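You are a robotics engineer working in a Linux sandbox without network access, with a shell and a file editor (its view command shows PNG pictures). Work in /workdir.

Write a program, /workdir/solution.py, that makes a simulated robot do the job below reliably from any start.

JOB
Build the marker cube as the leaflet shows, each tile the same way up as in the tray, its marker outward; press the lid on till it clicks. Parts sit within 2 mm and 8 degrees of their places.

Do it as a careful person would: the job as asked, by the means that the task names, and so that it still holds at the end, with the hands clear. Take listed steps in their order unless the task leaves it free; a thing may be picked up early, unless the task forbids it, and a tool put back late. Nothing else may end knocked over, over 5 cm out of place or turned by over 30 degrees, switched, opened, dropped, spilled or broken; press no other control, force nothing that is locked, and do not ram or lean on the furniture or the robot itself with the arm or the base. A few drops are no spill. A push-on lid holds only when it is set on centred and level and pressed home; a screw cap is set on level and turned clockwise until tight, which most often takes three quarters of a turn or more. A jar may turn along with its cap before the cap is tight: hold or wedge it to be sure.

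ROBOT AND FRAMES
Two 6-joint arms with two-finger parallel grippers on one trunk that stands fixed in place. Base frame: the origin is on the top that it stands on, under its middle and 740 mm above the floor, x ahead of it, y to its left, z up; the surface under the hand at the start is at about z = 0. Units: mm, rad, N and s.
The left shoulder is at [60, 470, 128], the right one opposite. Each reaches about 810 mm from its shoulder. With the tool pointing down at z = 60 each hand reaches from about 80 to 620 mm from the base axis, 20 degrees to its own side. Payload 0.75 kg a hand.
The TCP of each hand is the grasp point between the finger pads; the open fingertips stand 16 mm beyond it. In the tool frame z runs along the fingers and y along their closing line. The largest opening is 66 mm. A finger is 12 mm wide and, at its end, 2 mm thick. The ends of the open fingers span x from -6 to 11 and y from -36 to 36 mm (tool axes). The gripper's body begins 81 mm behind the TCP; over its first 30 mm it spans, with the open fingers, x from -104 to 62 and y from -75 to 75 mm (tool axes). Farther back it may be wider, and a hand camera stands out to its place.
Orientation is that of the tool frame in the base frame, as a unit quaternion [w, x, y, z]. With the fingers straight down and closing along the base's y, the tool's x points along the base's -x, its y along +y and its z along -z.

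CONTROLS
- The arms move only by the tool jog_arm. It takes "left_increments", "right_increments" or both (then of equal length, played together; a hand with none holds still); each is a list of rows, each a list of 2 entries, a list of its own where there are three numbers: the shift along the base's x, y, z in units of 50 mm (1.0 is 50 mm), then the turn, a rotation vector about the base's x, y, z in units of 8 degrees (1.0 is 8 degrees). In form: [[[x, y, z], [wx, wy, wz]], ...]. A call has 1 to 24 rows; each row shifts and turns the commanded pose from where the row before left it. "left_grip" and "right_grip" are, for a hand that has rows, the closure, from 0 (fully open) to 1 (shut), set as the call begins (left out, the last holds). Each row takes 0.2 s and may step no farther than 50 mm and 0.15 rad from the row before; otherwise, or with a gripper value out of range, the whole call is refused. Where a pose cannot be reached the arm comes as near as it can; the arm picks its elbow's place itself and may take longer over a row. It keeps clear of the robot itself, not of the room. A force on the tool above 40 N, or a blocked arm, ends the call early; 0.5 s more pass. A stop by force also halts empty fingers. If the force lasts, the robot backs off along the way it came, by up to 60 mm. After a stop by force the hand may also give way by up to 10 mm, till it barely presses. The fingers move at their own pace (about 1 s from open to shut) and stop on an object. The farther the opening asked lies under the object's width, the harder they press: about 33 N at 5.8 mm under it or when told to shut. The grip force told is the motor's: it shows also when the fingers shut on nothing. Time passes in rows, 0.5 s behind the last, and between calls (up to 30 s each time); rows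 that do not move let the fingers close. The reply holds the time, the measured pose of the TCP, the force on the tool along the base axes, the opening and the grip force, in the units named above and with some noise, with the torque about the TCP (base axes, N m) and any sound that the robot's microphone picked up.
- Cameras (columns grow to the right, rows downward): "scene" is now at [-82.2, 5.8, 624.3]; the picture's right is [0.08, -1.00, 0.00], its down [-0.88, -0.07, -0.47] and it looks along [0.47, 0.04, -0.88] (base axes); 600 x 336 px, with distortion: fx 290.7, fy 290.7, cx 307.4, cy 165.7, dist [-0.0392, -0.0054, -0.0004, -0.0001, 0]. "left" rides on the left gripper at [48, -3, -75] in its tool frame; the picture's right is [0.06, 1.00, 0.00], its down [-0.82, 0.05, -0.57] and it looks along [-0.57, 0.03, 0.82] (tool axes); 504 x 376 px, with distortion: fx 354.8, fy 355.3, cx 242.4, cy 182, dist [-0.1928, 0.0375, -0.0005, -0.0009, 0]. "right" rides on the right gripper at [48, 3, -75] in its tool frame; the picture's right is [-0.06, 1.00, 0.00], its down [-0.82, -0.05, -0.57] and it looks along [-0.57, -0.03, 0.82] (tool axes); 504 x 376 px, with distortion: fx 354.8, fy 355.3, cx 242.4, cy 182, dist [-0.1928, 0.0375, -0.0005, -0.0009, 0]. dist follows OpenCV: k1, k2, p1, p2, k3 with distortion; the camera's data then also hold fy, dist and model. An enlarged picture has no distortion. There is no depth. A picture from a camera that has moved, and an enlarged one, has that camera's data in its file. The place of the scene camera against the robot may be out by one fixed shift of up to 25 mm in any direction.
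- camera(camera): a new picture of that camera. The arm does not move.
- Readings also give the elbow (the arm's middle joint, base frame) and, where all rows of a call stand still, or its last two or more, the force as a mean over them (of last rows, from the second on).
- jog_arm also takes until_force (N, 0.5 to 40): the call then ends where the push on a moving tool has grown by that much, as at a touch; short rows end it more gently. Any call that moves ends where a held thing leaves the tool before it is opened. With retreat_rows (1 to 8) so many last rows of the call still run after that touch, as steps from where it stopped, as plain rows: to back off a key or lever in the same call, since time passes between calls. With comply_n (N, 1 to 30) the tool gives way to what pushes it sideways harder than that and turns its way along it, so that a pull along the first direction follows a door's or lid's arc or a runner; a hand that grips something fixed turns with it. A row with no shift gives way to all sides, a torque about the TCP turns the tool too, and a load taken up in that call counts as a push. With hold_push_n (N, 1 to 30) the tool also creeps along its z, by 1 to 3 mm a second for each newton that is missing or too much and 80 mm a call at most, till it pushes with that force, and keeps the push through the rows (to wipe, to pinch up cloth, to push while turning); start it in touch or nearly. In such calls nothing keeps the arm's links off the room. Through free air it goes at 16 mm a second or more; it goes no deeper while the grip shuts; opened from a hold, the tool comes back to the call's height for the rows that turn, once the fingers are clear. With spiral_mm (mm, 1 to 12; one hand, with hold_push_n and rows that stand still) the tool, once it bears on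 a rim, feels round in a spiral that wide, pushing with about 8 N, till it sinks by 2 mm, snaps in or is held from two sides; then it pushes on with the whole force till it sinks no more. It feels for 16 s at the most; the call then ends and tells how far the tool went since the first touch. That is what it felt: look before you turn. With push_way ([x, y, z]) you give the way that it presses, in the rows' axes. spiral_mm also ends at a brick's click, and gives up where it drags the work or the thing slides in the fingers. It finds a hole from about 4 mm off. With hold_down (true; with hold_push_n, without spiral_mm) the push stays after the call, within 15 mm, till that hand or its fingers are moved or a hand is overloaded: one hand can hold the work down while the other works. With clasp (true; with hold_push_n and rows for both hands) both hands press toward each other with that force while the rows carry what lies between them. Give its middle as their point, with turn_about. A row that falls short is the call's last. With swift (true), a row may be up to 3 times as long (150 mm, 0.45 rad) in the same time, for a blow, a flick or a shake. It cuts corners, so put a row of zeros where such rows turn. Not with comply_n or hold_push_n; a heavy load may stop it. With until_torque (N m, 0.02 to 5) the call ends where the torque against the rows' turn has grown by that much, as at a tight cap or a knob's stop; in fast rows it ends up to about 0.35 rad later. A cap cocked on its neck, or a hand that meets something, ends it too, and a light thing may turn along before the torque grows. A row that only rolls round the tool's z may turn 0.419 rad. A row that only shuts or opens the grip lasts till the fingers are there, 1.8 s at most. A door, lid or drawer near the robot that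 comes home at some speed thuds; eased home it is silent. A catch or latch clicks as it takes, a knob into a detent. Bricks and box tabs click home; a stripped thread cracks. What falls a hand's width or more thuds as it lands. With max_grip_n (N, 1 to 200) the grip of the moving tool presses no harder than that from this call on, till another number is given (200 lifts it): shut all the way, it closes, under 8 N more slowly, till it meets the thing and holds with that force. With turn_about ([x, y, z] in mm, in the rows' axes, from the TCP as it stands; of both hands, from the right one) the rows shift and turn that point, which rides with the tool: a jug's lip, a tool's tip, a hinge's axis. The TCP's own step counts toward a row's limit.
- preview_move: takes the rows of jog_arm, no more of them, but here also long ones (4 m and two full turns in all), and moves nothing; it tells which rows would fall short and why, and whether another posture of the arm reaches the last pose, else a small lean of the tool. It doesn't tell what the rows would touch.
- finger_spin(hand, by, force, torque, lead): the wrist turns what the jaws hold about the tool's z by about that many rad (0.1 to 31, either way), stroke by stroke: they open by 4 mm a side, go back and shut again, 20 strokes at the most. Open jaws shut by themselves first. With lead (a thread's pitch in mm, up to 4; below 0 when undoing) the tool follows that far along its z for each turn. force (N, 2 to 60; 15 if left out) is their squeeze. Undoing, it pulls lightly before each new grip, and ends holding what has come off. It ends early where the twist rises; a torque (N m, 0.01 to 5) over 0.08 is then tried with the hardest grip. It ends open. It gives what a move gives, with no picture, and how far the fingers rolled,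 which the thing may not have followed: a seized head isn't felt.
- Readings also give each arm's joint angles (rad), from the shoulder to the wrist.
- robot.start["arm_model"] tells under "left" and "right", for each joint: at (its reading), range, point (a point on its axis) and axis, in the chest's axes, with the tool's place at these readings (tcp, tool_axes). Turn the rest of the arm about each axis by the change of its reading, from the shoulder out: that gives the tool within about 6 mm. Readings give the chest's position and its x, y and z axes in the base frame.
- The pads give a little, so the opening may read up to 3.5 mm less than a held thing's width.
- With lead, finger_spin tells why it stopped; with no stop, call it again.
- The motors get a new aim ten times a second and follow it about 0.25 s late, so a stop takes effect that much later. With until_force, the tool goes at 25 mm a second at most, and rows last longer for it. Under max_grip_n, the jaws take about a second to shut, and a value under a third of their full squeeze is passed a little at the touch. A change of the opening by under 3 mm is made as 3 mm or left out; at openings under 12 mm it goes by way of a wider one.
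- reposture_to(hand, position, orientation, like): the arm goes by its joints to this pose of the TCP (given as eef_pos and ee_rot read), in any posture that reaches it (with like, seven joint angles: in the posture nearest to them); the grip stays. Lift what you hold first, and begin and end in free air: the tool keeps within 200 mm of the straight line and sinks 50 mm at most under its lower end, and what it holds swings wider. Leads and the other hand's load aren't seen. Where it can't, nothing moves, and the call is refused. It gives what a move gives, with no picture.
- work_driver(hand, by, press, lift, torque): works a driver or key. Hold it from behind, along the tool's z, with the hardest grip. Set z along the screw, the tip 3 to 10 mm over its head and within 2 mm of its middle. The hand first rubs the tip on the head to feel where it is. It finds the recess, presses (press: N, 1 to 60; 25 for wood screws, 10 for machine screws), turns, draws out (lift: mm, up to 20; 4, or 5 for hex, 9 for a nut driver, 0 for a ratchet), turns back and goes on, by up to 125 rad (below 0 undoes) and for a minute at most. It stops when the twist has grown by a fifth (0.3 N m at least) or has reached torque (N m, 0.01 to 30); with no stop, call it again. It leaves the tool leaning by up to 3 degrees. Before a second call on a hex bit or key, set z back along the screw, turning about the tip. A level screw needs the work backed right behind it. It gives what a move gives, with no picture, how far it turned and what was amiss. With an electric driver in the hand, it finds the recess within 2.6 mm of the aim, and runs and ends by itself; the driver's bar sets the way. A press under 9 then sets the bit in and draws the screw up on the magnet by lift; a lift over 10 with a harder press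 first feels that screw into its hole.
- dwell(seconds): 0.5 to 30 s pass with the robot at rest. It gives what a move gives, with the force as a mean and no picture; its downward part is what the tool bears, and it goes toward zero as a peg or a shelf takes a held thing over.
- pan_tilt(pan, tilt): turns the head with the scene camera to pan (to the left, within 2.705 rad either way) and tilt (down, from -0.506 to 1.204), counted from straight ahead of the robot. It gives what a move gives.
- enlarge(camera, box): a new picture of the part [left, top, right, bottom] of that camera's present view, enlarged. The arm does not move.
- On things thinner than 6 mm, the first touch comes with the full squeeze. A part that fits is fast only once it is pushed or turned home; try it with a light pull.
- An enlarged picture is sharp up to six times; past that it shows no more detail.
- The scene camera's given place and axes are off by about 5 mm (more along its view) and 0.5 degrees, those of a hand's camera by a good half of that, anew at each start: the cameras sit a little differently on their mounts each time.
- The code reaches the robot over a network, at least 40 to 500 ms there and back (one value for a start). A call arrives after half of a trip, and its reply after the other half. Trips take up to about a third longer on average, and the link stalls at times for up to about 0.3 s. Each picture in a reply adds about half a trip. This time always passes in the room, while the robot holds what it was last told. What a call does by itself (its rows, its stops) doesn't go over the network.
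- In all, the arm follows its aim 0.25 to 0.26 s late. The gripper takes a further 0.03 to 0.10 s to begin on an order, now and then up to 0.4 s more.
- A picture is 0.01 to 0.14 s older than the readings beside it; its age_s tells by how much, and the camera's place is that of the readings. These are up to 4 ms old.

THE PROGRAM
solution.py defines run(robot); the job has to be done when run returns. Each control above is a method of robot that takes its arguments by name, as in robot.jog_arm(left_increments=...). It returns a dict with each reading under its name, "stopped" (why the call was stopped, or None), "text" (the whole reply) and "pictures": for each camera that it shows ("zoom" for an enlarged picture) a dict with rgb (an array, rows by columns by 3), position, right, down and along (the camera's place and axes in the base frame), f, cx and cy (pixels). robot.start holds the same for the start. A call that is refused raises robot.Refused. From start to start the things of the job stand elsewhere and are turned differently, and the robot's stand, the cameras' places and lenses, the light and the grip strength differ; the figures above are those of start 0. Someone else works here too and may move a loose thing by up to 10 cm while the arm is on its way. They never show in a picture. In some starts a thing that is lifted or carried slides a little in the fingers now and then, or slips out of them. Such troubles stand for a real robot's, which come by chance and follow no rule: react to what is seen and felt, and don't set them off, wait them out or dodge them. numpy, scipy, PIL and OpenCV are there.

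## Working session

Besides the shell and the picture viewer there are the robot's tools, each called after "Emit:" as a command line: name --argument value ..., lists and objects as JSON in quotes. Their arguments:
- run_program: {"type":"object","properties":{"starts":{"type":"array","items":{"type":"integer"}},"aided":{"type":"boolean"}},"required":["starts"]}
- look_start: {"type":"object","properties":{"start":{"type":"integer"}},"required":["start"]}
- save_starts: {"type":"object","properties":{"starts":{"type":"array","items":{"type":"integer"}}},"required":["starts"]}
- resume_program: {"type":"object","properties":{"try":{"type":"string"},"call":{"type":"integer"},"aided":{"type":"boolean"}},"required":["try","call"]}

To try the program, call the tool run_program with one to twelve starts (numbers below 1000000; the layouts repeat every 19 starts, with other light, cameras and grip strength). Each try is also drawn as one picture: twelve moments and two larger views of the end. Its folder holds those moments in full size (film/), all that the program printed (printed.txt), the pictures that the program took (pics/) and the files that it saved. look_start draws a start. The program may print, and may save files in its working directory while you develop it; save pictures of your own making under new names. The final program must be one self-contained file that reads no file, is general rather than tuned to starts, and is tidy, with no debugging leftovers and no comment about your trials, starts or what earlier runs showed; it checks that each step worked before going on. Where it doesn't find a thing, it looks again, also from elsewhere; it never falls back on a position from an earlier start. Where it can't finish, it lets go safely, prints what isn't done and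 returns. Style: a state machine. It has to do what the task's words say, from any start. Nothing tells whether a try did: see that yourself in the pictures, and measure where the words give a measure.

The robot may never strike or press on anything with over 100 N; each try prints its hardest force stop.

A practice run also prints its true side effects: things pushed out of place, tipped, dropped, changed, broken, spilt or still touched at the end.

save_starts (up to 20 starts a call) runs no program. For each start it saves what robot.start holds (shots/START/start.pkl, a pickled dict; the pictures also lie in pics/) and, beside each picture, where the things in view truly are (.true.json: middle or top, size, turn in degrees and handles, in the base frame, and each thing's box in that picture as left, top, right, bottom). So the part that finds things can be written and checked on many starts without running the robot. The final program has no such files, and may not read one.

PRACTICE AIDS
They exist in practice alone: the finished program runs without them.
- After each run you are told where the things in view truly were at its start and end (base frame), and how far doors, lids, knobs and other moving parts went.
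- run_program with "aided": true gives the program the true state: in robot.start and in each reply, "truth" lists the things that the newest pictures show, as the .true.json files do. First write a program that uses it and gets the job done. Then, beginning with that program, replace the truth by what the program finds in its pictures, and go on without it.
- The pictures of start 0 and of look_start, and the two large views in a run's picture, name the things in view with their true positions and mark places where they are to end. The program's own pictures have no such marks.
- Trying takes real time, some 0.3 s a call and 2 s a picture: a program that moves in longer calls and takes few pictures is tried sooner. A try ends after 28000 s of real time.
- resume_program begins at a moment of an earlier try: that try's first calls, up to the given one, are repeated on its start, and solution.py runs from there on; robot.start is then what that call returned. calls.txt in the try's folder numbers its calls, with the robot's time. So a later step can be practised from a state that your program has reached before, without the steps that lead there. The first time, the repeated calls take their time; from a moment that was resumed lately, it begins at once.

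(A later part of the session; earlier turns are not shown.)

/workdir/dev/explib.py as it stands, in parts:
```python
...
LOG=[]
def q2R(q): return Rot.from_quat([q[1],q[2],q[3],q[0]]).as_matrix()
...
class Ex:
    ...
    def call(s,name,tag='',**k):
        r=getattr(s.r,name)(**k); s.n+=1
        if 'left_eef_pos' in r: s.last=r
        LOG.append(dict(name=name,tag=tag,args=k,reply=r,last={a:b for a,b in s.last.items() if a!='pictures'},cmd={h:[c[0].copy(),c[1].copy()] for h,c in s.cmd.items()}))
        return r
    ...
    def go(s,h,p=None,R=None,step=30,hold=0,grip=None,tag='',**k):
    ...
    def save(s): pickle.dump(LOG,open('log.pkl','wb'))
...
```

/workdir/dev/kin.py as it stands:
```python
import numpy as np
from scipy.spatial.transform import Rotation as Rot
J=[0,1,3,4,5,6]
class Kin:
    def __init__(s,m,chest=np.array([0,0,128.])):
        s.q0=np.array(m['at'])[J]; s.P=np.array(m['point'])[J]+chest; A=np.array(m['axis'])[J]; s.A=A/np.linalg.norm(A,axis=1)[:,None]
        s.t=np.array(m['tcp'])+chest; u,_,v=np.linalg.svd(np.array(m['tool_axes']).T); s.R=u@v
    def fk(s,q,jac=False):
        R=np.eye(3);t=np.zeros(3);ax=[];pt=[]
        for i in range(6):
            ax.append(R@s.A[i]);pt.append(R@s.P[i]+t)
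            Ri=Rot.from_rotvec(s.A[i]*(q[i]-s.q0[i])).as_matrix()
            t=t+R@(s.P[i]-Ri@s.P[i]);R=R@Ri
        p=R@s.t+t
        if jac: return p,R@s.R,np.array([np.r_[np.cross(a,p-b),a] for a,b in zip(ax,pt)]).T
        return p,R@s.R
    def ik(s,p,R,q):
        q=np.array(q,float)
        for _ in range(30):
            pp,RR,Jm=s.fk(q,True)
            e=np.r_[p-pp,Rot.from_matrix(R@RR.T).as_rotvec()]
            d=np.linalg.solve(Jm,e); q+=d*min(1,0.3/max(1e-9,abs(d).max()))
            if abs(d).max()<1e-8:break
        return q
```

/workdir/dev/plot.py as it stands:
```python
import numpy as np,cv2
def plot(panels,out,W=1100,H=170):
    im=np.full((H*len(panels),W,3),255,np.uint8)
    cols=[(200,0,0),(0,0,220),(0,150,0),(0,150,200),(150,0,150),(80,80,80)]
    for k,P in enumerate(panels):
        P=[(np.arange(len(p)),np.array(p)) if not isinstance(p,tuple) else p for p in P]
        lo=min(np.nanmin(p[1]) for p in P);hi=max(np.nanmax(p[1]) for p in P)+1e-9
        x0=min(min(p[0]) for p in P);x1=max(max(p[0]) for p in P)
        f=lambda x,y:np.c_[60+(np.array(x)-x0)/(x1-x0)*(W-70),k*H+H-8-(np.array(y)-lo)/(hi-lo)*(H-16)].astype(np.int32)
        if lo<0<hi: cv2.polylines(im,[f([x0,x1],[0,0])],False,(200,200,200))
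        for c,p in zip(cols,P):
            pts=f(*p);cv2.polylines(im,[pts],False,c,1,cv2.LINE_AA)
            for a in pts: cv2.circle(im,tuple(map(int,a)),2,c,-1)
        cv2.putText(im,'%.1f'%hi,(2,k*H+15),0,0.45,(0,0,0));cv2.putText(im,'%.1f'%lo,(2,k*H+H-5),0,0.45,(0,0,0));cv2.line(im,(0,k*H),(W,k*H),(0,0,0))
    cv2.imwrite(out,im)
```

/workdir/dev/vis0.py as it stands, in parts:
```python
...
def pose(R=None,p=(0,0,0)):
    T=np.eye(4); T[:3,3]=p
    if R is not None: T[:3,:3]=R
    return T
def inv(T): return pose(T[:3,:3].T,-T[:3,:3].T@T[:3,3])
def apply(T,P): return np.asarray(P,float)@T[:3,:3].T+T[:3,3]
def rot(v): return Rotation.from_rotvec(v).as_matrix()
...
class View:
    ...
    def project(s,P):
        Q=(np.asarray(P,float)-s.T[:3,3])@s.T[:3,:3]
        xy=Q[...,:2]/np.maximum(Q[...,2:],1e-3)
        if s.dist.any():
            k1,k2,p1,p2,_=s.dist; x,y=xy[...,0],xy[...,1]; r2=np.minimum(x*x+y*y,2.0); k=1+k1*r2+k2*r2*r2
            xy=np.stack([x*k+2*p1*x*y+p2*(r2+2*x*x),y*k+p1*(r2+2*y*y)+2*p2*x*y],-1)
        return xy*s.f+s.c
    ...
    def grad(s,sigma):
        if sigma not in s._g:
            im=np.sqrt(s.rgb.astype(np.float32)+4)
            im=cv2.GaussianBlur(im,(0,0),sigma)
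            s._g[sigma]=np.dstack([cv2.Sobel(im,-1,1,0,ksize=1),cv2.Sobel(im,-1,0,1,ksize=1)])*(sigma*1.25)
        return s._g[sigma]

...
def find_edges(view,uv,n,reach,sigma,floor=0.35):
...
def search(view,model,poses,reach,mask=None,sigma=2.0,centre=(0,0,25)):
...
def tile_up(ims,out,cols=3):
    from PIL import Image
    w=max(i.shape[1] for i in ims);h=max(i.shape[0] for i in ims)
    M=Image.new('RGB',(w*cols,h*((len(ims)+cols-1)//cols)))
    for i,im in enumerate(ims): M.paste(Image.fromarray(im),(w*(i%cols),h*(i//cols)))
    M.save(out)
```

View /workdir/dev/a.png

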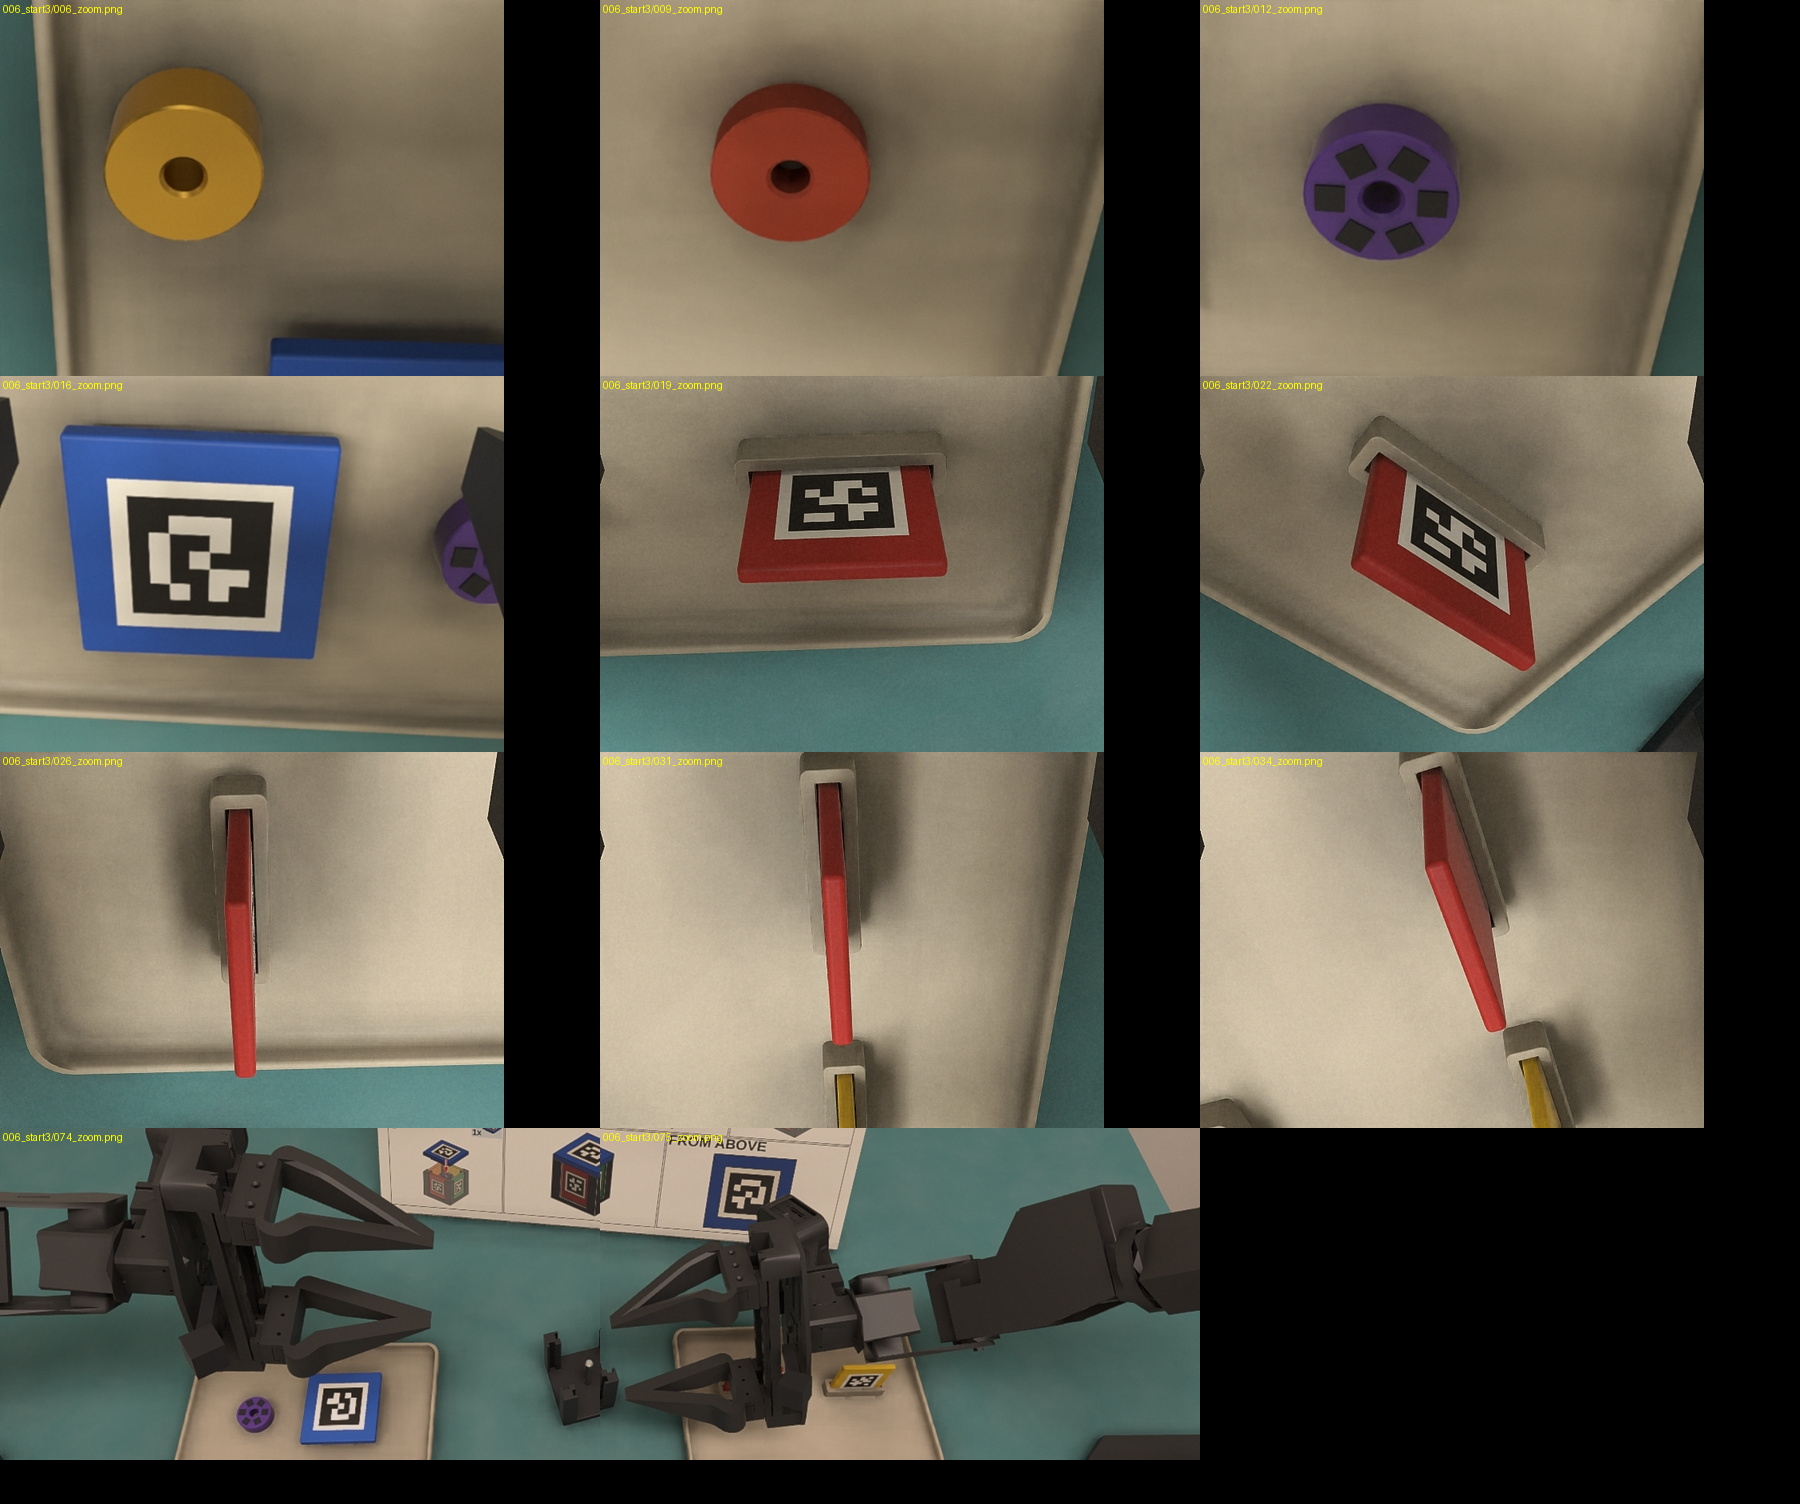

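View /workdir/dev/b.png

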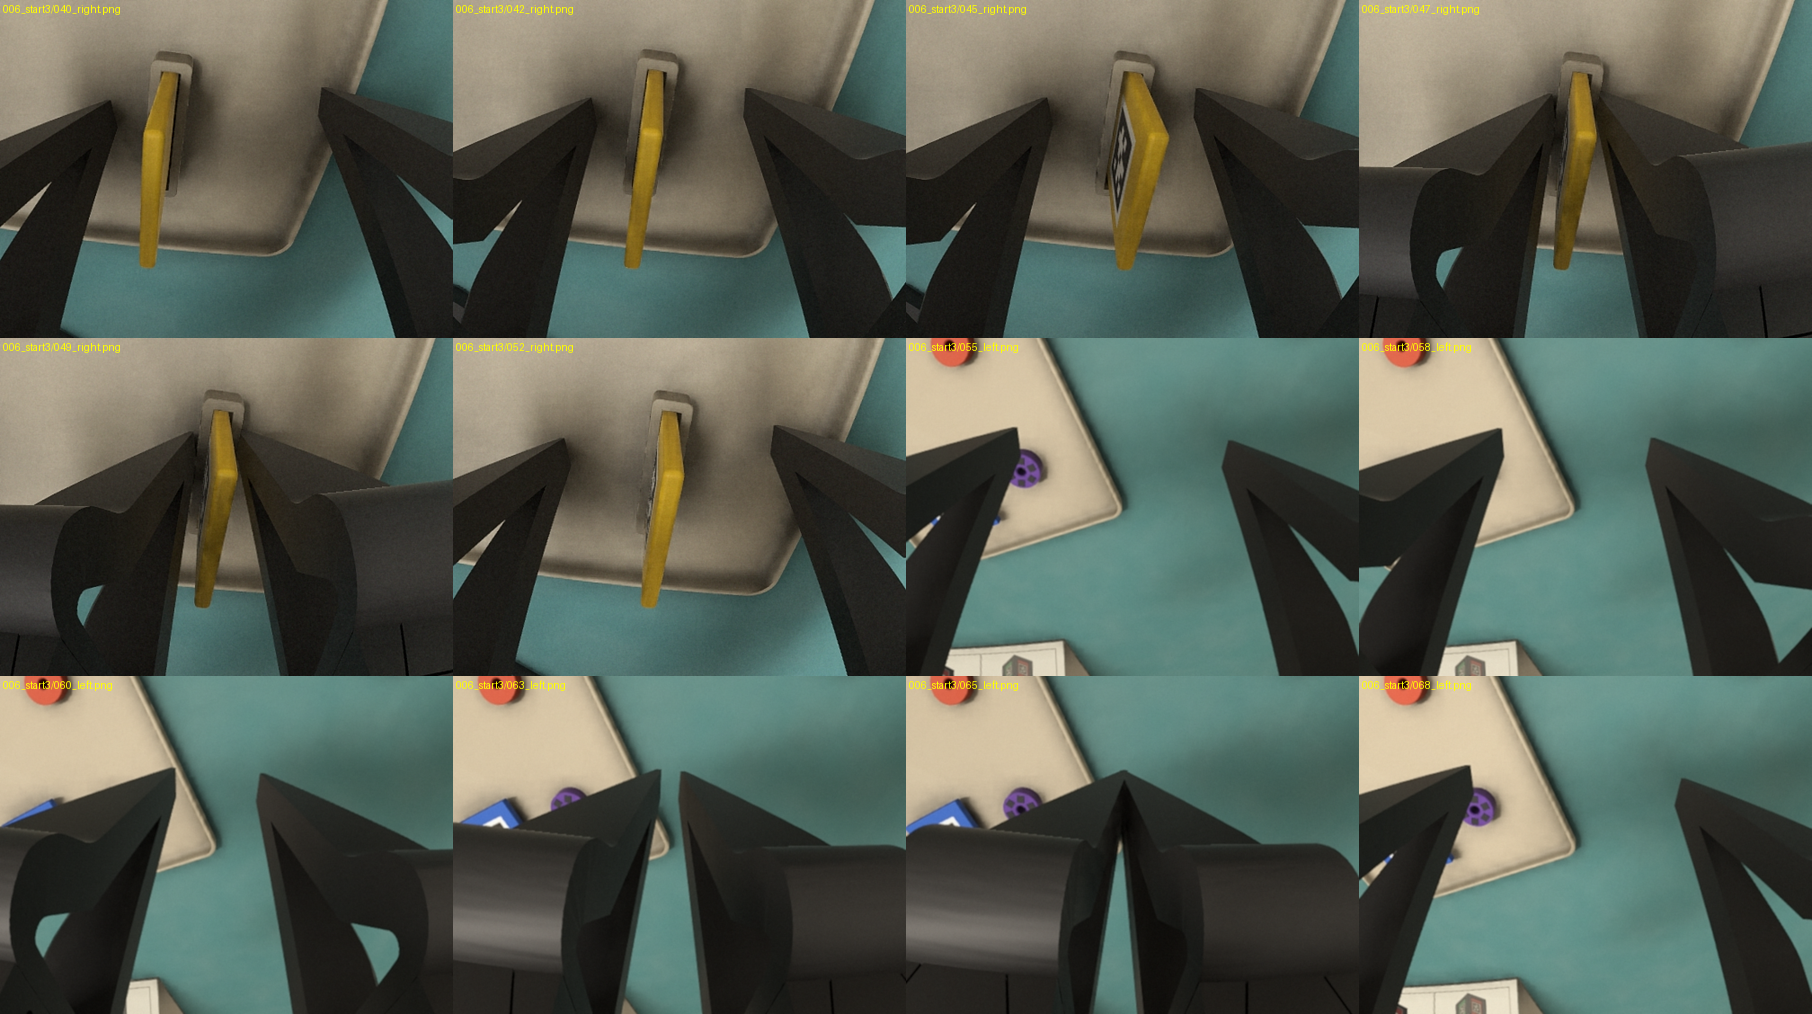

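```bash
cd /workdir
python3 - <<'E'
import pickle,sys; sys.path.insert(0,'dev')
from vis0 import *
L=pickle.load(open('runs/006_start3/log.pkl','rb'))
r=L[27]['reply'];print([ (k,v) for k,v in r.items() if k not in('truth','pictures','text')][:2], r['text'][:600], list(r.keys()))
ims=[]
for i in (47,51,53,55):
    v=View(L[i]['reply']['pictures']['left'])
    im=(np.clip(v.rgb/200.,0,1)**0.5*255).astype(np.uint8)
    x0=100 if i==47 else 150
    ims.append(cv2.resize(im[80:230,x0:x0+200],None,fx=4,fy=4,interpolation=cv2.INTER_CUBIC))
tile_up(ims,'dev/a.png',2)
E
```

```text
[('stopped', None), ('clock', 28.3)] clock: 28.3
left_eef_pos: [149.9, 166.7, 65.3]
left_ee_rot: [0.007, 0.001, 1.0, -0.004]
left_wrist_force: [-0.4, 3.5, 0.7]
left_moment: [-0.13, -0.06, 0.0]
left_gripper_width: 66.0
left_gripper_force: 0.2
left_joint angles: [1.29, 0.007, 0.0, 2.136, -0.012, 0.986, 1.295]
left_elbow: [77.0, 411.2, 428.1]
right_eef_pos: [193.2, -117.2, 74.6]
right_ee_rot: [0.013, 0.793, 0.609, -0.008]
right_wrist_force: [1.2, 7.2, -0.4]
right_moment: [0.31, -0.21, 0.08]
right_gripper_width: 66.0
right_gripper_force: 0.1
right_joint angles: [1.216, 0.192, 0.0, 1.854, -0.014, 1.122, 3.054]
right_elbow: [100.1, -36 ['stopped', 'text', 'clock', 'left_eef_pos', 'left_ee_rot', 'left_wrist_force', 'left_moment', 'left_gripper_width', 'left_gripper_force', 'left_joint angles', 'left_elbow', 'right_eef_pos', 'right_ee_rot', 'right_wrist_force', 'right_moment', 'right_gripper_width', 'right_gripper_force', 'right_joint angles', 'right_elbow', 'right hand out of reach, approached as far as the arm can', "right joints allow a turn about the tool's z of", 'chest position', 'chest axes', 'head pan, tilt', 'truth', 'pictures']
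```

View /workdir/dev/a.png

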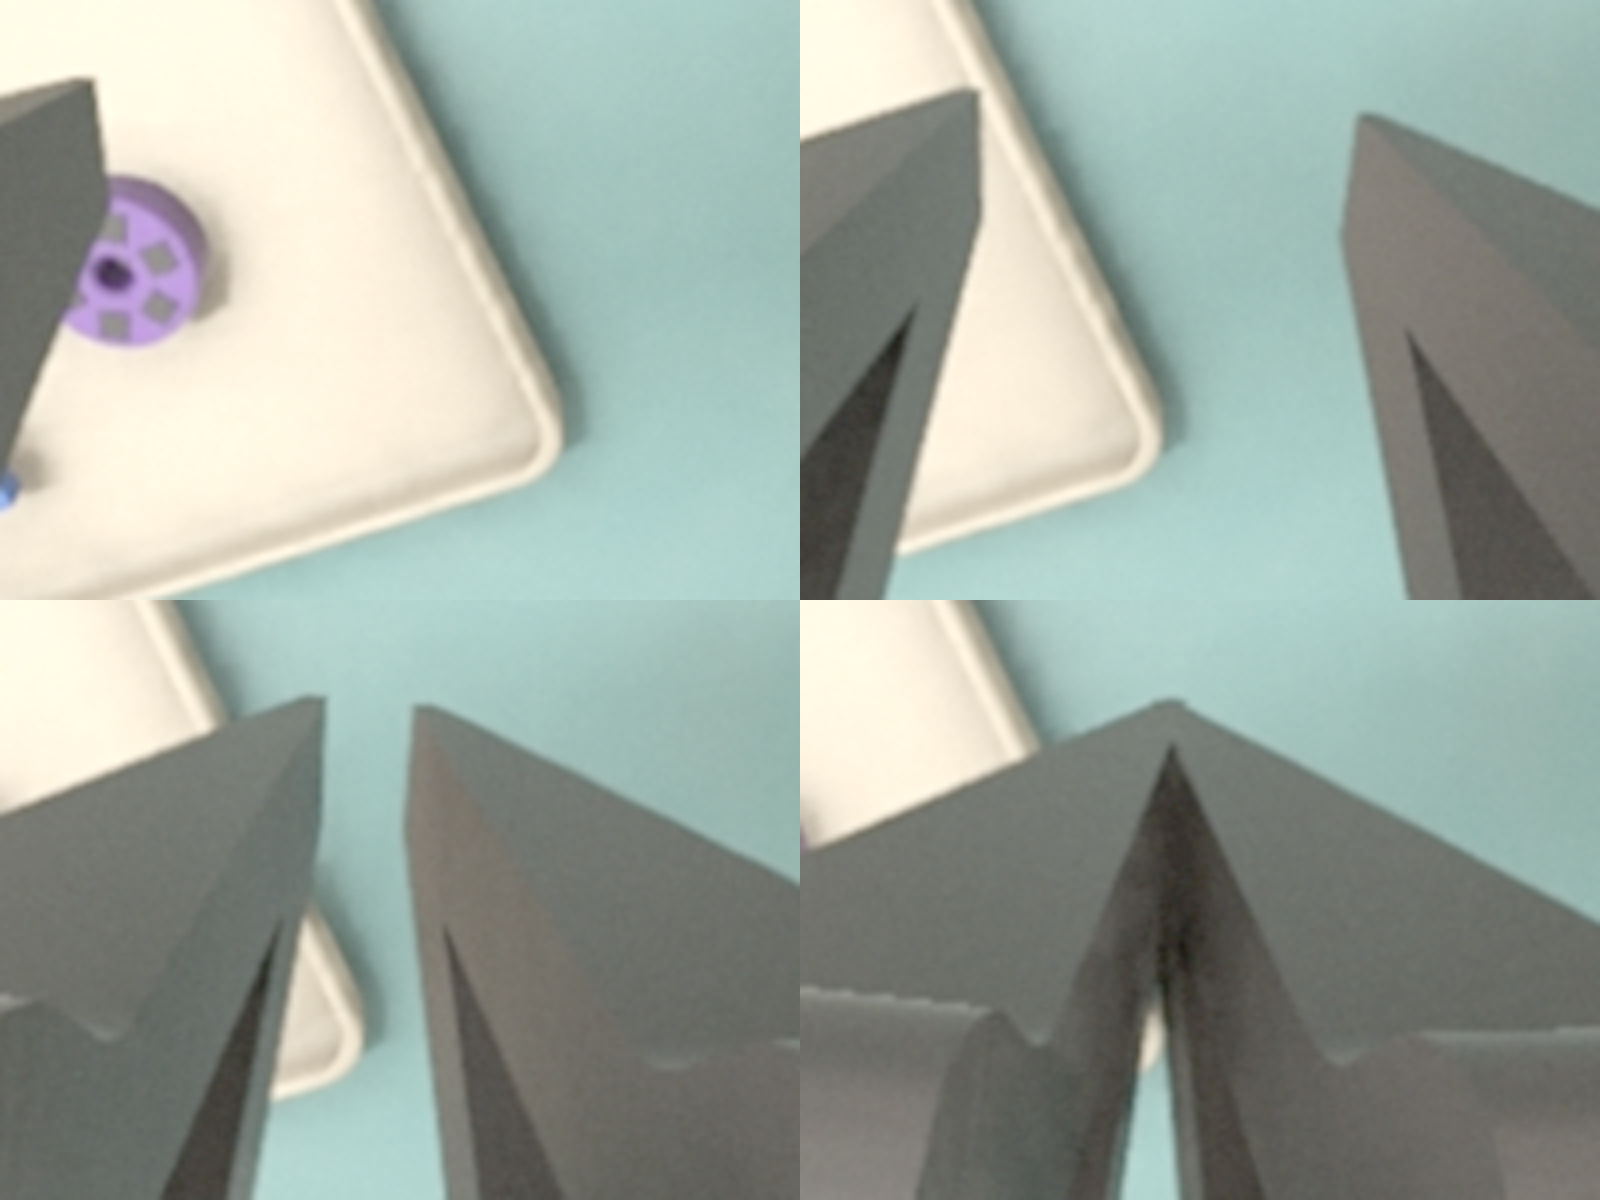

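```bash
cd /workdir; cat > dev/an3.py <<'E'
import pickle,sys; sys.path.insert(0,'dev')
from vis0 import *
from explib import q2R
from scipy.optimize import least_squares
np.set_printoptions(suppress=True,precision=2,linewidth=200)
L=pickle.load(open('runs/006_start3/log.pkl','rb'))
def toolT(r,h): return pose(q2R(r[h+'_ee_rot']),r[h+'_eef_pos'])
for h in('left','right'):
    Ts=[]
    for s in range(19):
        d=pickle.load(open(f'shots/{s}/start.pkl','rb'));Ts.append(inv(toolT(d,h))@View(d['pictures'][h]).T)
    print(h,np.mean(Ts,0).round(4).tolist(),np.std(Ts,0).max(0))
# triangulate hand-picked points
def px(x,y,k):
    x0=[100,150,150,150][k]; return [x0+(x-800*(k%2)+.5)/4-.5,80+(y-600*(k//2)+.5)/4-.5]
obs={'AL':[(0,93,78),(1,978,90),(2,326,696)],'BL':[(0,107,190),(1,981,210),(2,320,820)],'AR':[(1,1361,114),(2,415,706)],'BR':[(1,1342,235),(2,405,830)],'HL':[(1,915,308),(2,280,920)],'HR':[(1,1408,330),(2,444,925)]}
V=[View(L[i]['reply']['pictures']['left']) for i in (47,51,53,55)]
TT=[toolT(L[i]['last'],'left') for i in (47,51,53,55)];W=[L[i]['last']['left_gripper_width'] for i in (47,51,53,55)]
for k,o in obs.items():
    sg=-1 if k[1]=='L' else 1
    f=lambda X:np.concatenate([V[i].project(apply(TT[i],X+[0,sg*W[i]/2,0]))-px(x,y,i) for i,x,y in o])
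    r=least_squares(f,[5,0,16.]);print(k,r.x,r.fun)
ims=[]
for i in (47,49,51,53):
    v=View(L[i]['reply']['pictures']['left'])
    ims.append(cv2.resize((np.clip(v.rgb/200.,0,1)**0.5*255).astype(np.uint8),None,fx=1.5,fy=1.5))
tile_up(ims,'dev/a.png',2)
E
python3 dev/an3.py
```

```text
left [[0.0604, -0.8169, -0.5736, 47.5213], [0.9982, 0.049, 0.0353, -3.2374], [-0.0007, -0.5747, 0.8184, -75.7198], [0.0, 0.0, 0.0, 1.0]] [0.   0.   0.   1.07]
right [[-0.0597, -0.817, -0.5735, 47.4288], [0.9982, -0.0486, -0.0347, 3.1742], [0.0005, -0.5745, 0.8185, -75.0638], [0.0, 0.0, 0.0, 1.0]] [0.   0.   0.   0.94]
AL [ 9.04 -0.44 15.35] [-0.15  1.27  0.4  -0.5  -0.23 -0.74]
BL [-0.09 -0.42 15.35] [-0.08  2.69  0.09 -0.68  0.03 -1.98]
AR [ 8.69 -0.25 15.02] [-0.03  0.35  0.03 -0.35]
BR [-1.61 -0.18 16.51] [-0.05  0.55  0.04 -0.55]
HL [ 2.01 -2.36 -2.74] [-0.02  0.86  0.02 -0.86]
HR [ 1.91  1.57 -2.24] [-0.06  0.78  0.06 -0.77]
```

View /workdir/dev/a.png

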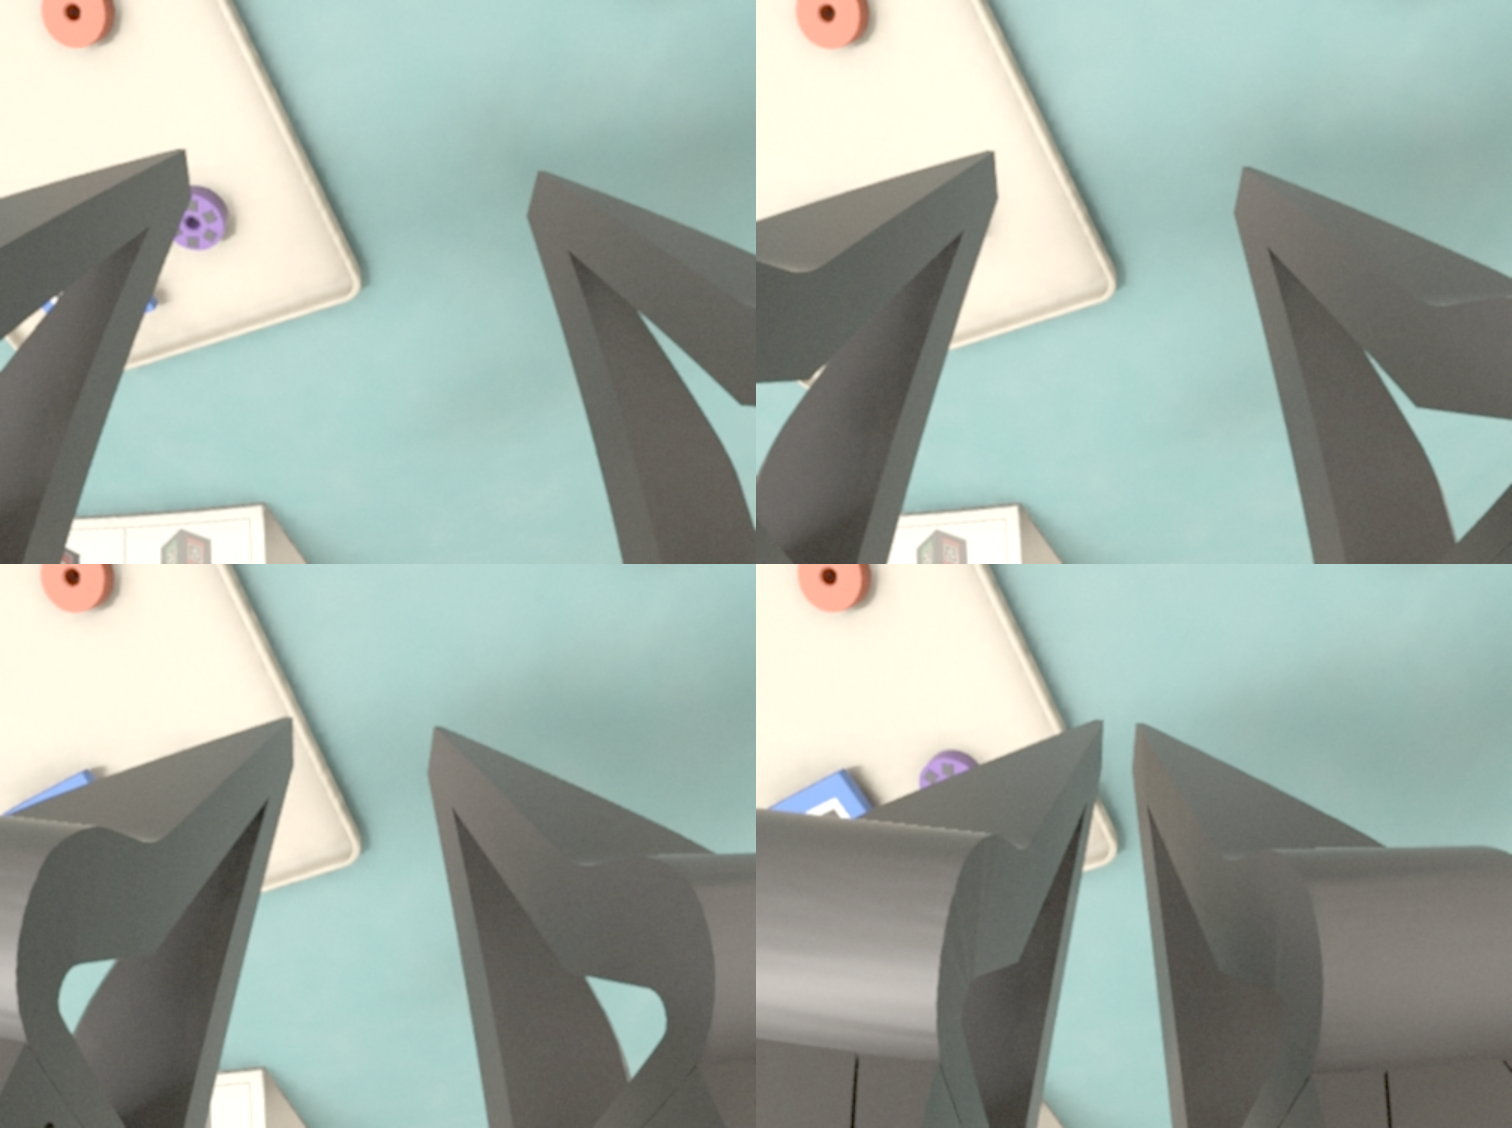

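```bash
cd /workdir; sed -i 's/im=np.sqrt(s.rgb.astype(np.float32)+4)/im=s.rgb.astype(np.float32)\/16/' dev/vis0.py; cat > dev/an4.py <<'E'
import pickle,sys; sys.path.insert(0,'dev')
from vis0 import *
from explib import q2R
from scipy.optimize import least_squares
np.set_printoptions(suppress=True,precision=2,linewidth=200)
L=pickle.load(open('runs/006_start3/log.pkl','rb'))
def toolT(r,h): return pose(q2R(r[h+'_ee_rot']),r[h+'_eef_pos'])
def segs(g,w):
    xa,xb,y,z,cx,cy,t,dx,dy=g; S=[]
    for s in(-1,1):
        m=np.array([1,s,1]);o=np.array([0,s*w/2,0])
        A=np.array([xa,y,z]);B=np.array([xb,y,z]);C=B+[cx,cy,-35];A2=A+[0,t,0];D=A2+[dx,dy,-30]
        S+=[(a*m+o,b*m+o,n) for a,b,n in((A,B,8),(B,C,16),(A2,D,16))]
    P=np.vstack([a+((np.arange(n)+1)/(n+1))[:,None]*(b-a) for a,b,n in S]);D=np.vstack([np.tile((b-a)/np.linalg.norm(b-a),(n,1)) for a,b,n in S])
    return P,D
items=[];keys=[]
for s in range(19):
    d=pickle.load(open(f'shots/{s}/start.pkl','rb'))
    for h in('left','right'):
        keys.append((s,h));items.append((len(keys)-1,View(d['pictures'][h]),toolT(d,h),66.))
for i in(47,49,51,53):
    items+=[(keys.index((3,'left')),View(L[i]['reply']['pictures']['left']),toolT(L[i]['last'],'left'),L[i]['last']['left_gripper_width'])]*3
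# init edges from picked pixels
V=[View(L[i]['reply']['pictures']['left']) for i in (49,53)];TT=[toolT(L[i]['last'],'left') for i in (49,53)]
g=np.array([9,-0.5,0.3,15.7,-9,0.5,1.,5,11])
def dist(v,T,g,w,k,px):
    P,_=segs(g,w);uv=v.project(apply(T,P))[k];d=uv[-1]-uv[0];d/=np.linalg.norm(d);e=np.array(px)/1.5-uv[0];return d[0]*e[1]-d[1]*e[0]
def f0(x):
    gg=g.copy();gg[[4,5,7,8]]=x
    return [dist(V[0],TT[0],gg,46,slice(8,24),(930-756,420)),dist(V[1],TT[1],gg,6,slice(8,24),(1027-756,1127-564)),dist(V[0],TT[0],gg,46,slice(24,40),(0,220)),dist(V[1],TT[1],gg,6,slice(24,40),(873-756,819-564))]
g[[4,5,7,8]]=least_squares(f0,g[[4,5,7,8]]).x;print(g)
X=np.zeros((len(keys),6))
for k,v,T,w in items[:38]:
    sc,T1=search(v,lambda eye:segs(g,w),[T],20,centre=(4,0,16));E=inv(T)@T1;X[k,:3]=apply(E,[4,0,16])-[4,0,16]
def Tk(T,x): return T@pose(None,x[:3])@pose(None,(48,0,-75))@pose(rot(np.radians(x[3:])))@pose(None,(-48,0,75))
for reach in(8,5,3,2):
    obs=[]
    for k,v,T,w in items:
        P,D=segs(g,w);Tt=Tk(T,X[k]);uv=v.project(apply(Tt,P));t=v.project(apply(Tt,P+.1*D))-uv;n=np.c_[-t[:,1],t[:,0]];n/=np.linalg.norm(n,axis=1)[:,None]
        off,ww=find_edges(v,uv,n,reach,1.0);ww*=(uv>3).all(1)&(uv<[500,372]).all(1);obs.append((uv+off[:,None]*n,n,np.sqrt(ww)))
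    def f(x):
        gg=x[:9];XX=x[9:].reshape(-1,6);out=[(XX/[1.5,1.5,1.5,.3,.3,.3]).ravel()*.3]
        for (k,v,T,w),(tg,n,ww) in zip(items,obs): out.append(ww*((v.project(apply(Tk(T,XX[k]),segs(gg,w)[0]))-tg)*n).sum(1))
        return np.concatenate(out)
    r=least_squares(f,np.r_[g,X.ravel()],loss='soft_l1',f_scale=.5,max_nfev=4);g=r.x[:9];X=r.x[9:].reshape(-1,6)
    print(g,np.median(abs(r.fun[X.size:])),X.mean(0),X.std(0))
print(X[:10])
E
time python3 dev/an4.py
```

```text
[  9.    -0.5    0.3   15.7  -19.21   5.08   1.     6.89   9.39]
[  9.02  -0.35  -0.21  15.9  -18.74   5.82   1.24   7.11   9.62] 0.9085322015084589 [-0.19 -0.14 -0.12 -0.   -0.    0.02] [2.29 1.79 1.08 0.14 0.2  0.09]
[  9.15  -0.52  -0.22  15.53 -18.3    5.85   1.57   6.87   9.84] 0.5091445422360023 [-0.19 -0.14 -0.13  0.01 -0.02  0.02] [2.27 1.81 1.02 0.19 0.29 0.18]
[  9.15  -0.52  -0.22  15.53 -18.3    5.85   1.57   6.87   9.84] 0.38432369027654745 [-0.19 -0.14 -0.13  0.01 -0.02  0.02] [2.27 1.81 1.02 0.19 0.29 0.18]
[  9.15  -0.52  -0.22  15.53 -18.3    5.85   1.57   6.87   9.84] 0.2532897485810361 [-0.19 -0.14 -0.13  0.01 -0.02  0.02] [2.27 1.81 1.02 0.19 0.29 0.18]
[[ 0.96 -0.18  0.22  0.22 -0.24  0.11]
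 [ 4.24  1.91  1.69  0.08 -0.52 -0.01]
 [ 2.89 -1.31  1.02 -0.04 -0.39  0.  ]
 [-1.12 -1.14 -1.04  0.03  0.14 -0.26]
 [-1.51 -0.38 -0.6  -0.38  0.14  0.33]
 [-3.13  4.27 -1.14  0.07  0.38 -0.05]
 [ 0.22 -1.05 -0.25 -0.35 -0.22  0.07]
 [ 2.06 -0.35  0.8  -0.08 -0.14 -0.21]
 [ 0.85 -0.66  0.63  0.01 -0.11  0.15]
 [-2.3  -1.26 -0.93  0.14  0.39 -0.27]]
real	0m16.302s
user	0m16.896s
sys	0m0.916s
```

```bash
cd /workdir; python3 - <<'E'
s=open('dev/an4.py').read()
s=s.replace("for reach in(8,5,3,2):","for reach in(8,6,5,4,3,2,2):")
s=s.replace("    r=least_squares(f,np.r_[g,X.ravel()],loss='soft_l1',f_scale=.5,max_nfev=4);g=r.x[:9];X=r.x[9:].reshape(-1,6)\n    print(g,np.median(abs(r.fun[X.size:])),X.mean(0),X.std(0))",
"""    x=np.r_[g,X.ravel()];r0=f(x);Jm=np.stack([(f(x+e*1e-4)-r0)*1e4 for e in np.eye(len(x))],1);dx=np.zeros(len(x))
    for it in range(6):
        r=r0+Jm@dx;w=1/(1+(r/max(.5,reach/2/(it+1)))**2)**2;w[:X.size]=1
        dx=-np.linalg.solve(Jm.T@(Jm*w[:,None])+1e-3*np.eye(len(x)),Jm.T@(w*r0))
    x+=dx;g=x[:9];X=x[9:].reshape(-1,6)
    print(g,np.median(abs(r[X.size:])),X.mean(0),X.std(0))""")
s+="""
R=r[X.size:].reshape(len(items),-1);print(np.median(R[:38:2],0),np.median(R[1:38:2],0),np.median(R[38:],0),sep='\\n')
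"""
open('dev/an4.py','w').write(s)
E
time python3 dev/an4.py
```

```text
[  9.    -0.5    0.3   15.7  -19.21   5.08   1.     6.89   9.39]
[  8.91  -1.5   -0.09  16.37 -12.31   3.58   0.22   6.28  12.  ] 0.0998054979579952 [-0.01 -0.05 -0.    0.02  0.02  0.07] [2.44 1.63 2.32 0.29 0.16 0.37]
[  8.86  -1.53  -0.07  16.49 -12.4    3.38   0.16   6.2   12.39] 0.09230517984606587 [ 0.   -0.04 -0.    0.03  0.02  0.08] [2.44 1.62 2.6  0.25 0.17 0.31]
[  8.74  -1.53  -0.07  16.5  -12.43   3.39   0.59   6.27  12.17] 0.08639268120083923 [-0.   -0.05 -0.    0.03  0.02  0.07] [2.43 1.63 2.68 0.23 0.17 0.31]
[  8.68  -1.53  -0.07  16.52 -12.47   3.41   0.82   6.26  12.15] 0.08221683686951442 [-0.   -0.1  -0.01  0.01  0.02  0.07] [2.43 1.65 2.76 0.21 0.18 0.3 ]
[  8.6   -1.52  -0.06  16.5  -12.54   3.44   1.12   6.26  12.13] 0.07517704473000811 [-0.   -0.1  -0.    0.01  0.02  0.07] [2.44 1.65 2.76 0.21 0.18 0.29]
[  8.6   -1.52  -0.07  16.48 -12.57   3.46   1.15   6.24  12.19] 0.07177402792468855 [-0.   -0.09 -0.    0.01  0.02  0.07] [2.44 1.64 2.71 0.22 0.18 0.29]
[  8.63  -1.49  -0.07  16.39 -12.58   3.46   1.14   6.23  12.25] 0.07134031282995554 [-0.   -0.06 -0.    0.01  0.02  0.07] [2.47 1.62 2.58 0.22 0.18 0.29]
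[[ 1.38 -0.18 -1.32  0.27 -0.01  0.1 ]
 [ 4.31  1.32 -1.03 -0.16  0.28 -0.2 ]
 [ 3.58 -0.96 -1.87  0.25  0.02  0.02]
 [-0.08 -1.44 -2.44 -0.06 -0.05 -0.33]
 [-2.59 -0.66  5.24  0.41 -0.17  0.36]
 [-2.98  3.49  1.77 -0.09 -0.17 -0.29]
 [ 0.2   0.02 -0.95  0.05  0.11  0.4 ]
 [ 1.85 -0.16 -0.1  -0.02  0.36 -0.16]
 [ 1.14 -0.46  1.21  0.12 -0.22  0.21]
 [-2.84 -0.87  1.97 -0.12  0.32 -0.09]]
[-0.17 -0.13 -0.09 -0.04 -0.02  0.    0.03  0.07 -0.01  0.01  0.    0.01  0.01 -0.   -0.    0.01  0.02  0.01  0.02  0.03 -0.02  0.01  0.04  0.05 -0.05 -0.06 -0.05 -0.03 -0.04 -0.04 -0.03  0.   -0.
  0.01 -0.03  0.01  0.01  0.    0.04  0.   -0.03 -0.03  0.    0.    0.01 -0.01  0.01  0.06  0.05 -0.   -0.    0.04 -0.04 -0.   -0.02 -0.02 -0.01  0.    0.    0.   -0.03  0.   -0.   -0.01 -0.17 -0.07
 -0.03 -0.01 -0.07 -0.02 -0.04 -0.06 -0.04 -0.01 -0.02  0.02  0.01  0.04  0.05  0.05]
[ 0.07  0.09  0.03  0.01  0.   -0.01  0.   -0.01 -0.02 -0.01  0.02 -0.03 -0.04 -0.06 -0.03 -0.05 -0.03 -0.    0.03 -0.02 -0.04  0.01  0.01  0.01  0.04  0.05  0.03  0.06  0.03  0.01 -0.03  0.02  0.01
  0.01  0.03 -0.01 -0.01 -0.04 -0.05  0.02  0.17  0.15  0.08  0.05  0.01 -0.06 -0.03 -0.1  -0.04 -0.04 -0.07 -0.06 -0.05 -0.05 -0.04 -0.02 -0.03 -0.    0.03  0.   -0.03  0.   -0.    0.04  0.06  0.05
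  0.05  0.08  0.04  0.03  0.03  0.01  0.03  0.01  0.03  0.    0.01 -0.04 -0.01 -0.05]
[-0.19 -0.07 -0.15 -0.16  0.04  0.07  0.15  0.27  0.08  0.    0.05  0.05 -0.01 -0.03 -0.06  0.04  0.11  0.21 -0.01  0.12  0.06  0.02  0.06  0.14 -0.14 -0.13 -0.14 -0.14 -0.16 -0.15 -0.1  -0.07 -0.12
 -0.08 -0.2  -0.14 -0.21 -0.18 -0.21 -0.17 -0.06 -0.08 -0.03 -0.05 -0.07 -0.01 -0.03 -0.05  0.03 -0.    0.05  0.05  0.01  0.14  0.17  0.08  0.12  0.17  0.28  0.27  0.29  0.3   0.31  0.31 -0.2  -0.16
 -0.22 -0.05 -0.14 -0.18 -0.08 -0.11 -0.12 -0.12 -0.1  -0.11 -0.12 -0.03 -0.1  -0.09]
real	0m17.857s
user	0m18.100s
sys	0m0.883s
```

```bash
cd /workdir
cat > dev/e4.py <<'E'
def run(robot):
    e=Ex(robot)
    try:
        e.go('left',[170,130,130]); e.go('right',[170,-130,130])
        K={h:Kin(robot.start['arm_model'][h]) for h in('left','right')}
        U={h:K[h].ik(*e.cmd[h],np.array(e.last[h+'_joint angles'])[J]) for h in K}
        def step(dq,hold=0):
            a={}
            for h in K:
                U[h]=U[h]+dq; p,R=K[h].fk(U[h]); p0,R0=e.cmd[h]
                a[h+'_increments']=[[list((p-p0)/50),list(np.degrees(Rot.from_matrix(R@R0.T).as_rotvec())/8)]]+[[[0,0,0],[0,0,0]]]*hold
                e.cmd[h]=[p,R]
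            e.call('jog_arm',tag='step',**a); LOG[-1]['U']={h:U[h].copy() for h in U}
        v=np.array([1,2,-1.5,1,-1,1])*0.002
        for s in [1]*10+[0]*5+[-1]*15+[0]*5+[1]*15+[-15,0,0,0,15,0,0,0,-3,0,0,0,0,0]: step(v*s)
    finally:
        e.save()
E
cat dev/explib.py dev/kin.py dev/e4.py > solution.py
cat > dev/an5.py <<'E'
import pickle,sys,glob; sys.path.insert(0,'dev')
from kin import *
from plot import plot
P=[[] for j in range(6)]
for f in sorted(glob.glob('runs/*/log.pkl'))[-3:]:
    L=[l for l in pickle.load(open(f,'rb')) if 'U' in l]
    for h in('left','right'):
        D=np.array([l['U'][h]-np.array(l['reply'][h+'_joint angles'])[J] for l in L])*1000
        for j in range(6):P[j].append(D[:,j]-D[:,j].mean())
        print(f,h,D.mean(0).round(0),((D[[8,9,48,49]].mean(0)-D[[26,27,28,29]].mean(0))/2).round(1),L[1]['reply']['clock']-L[0]['reply']['clock'])
plot(P,'dev/a.png')
E
```

```text
(no output)
```

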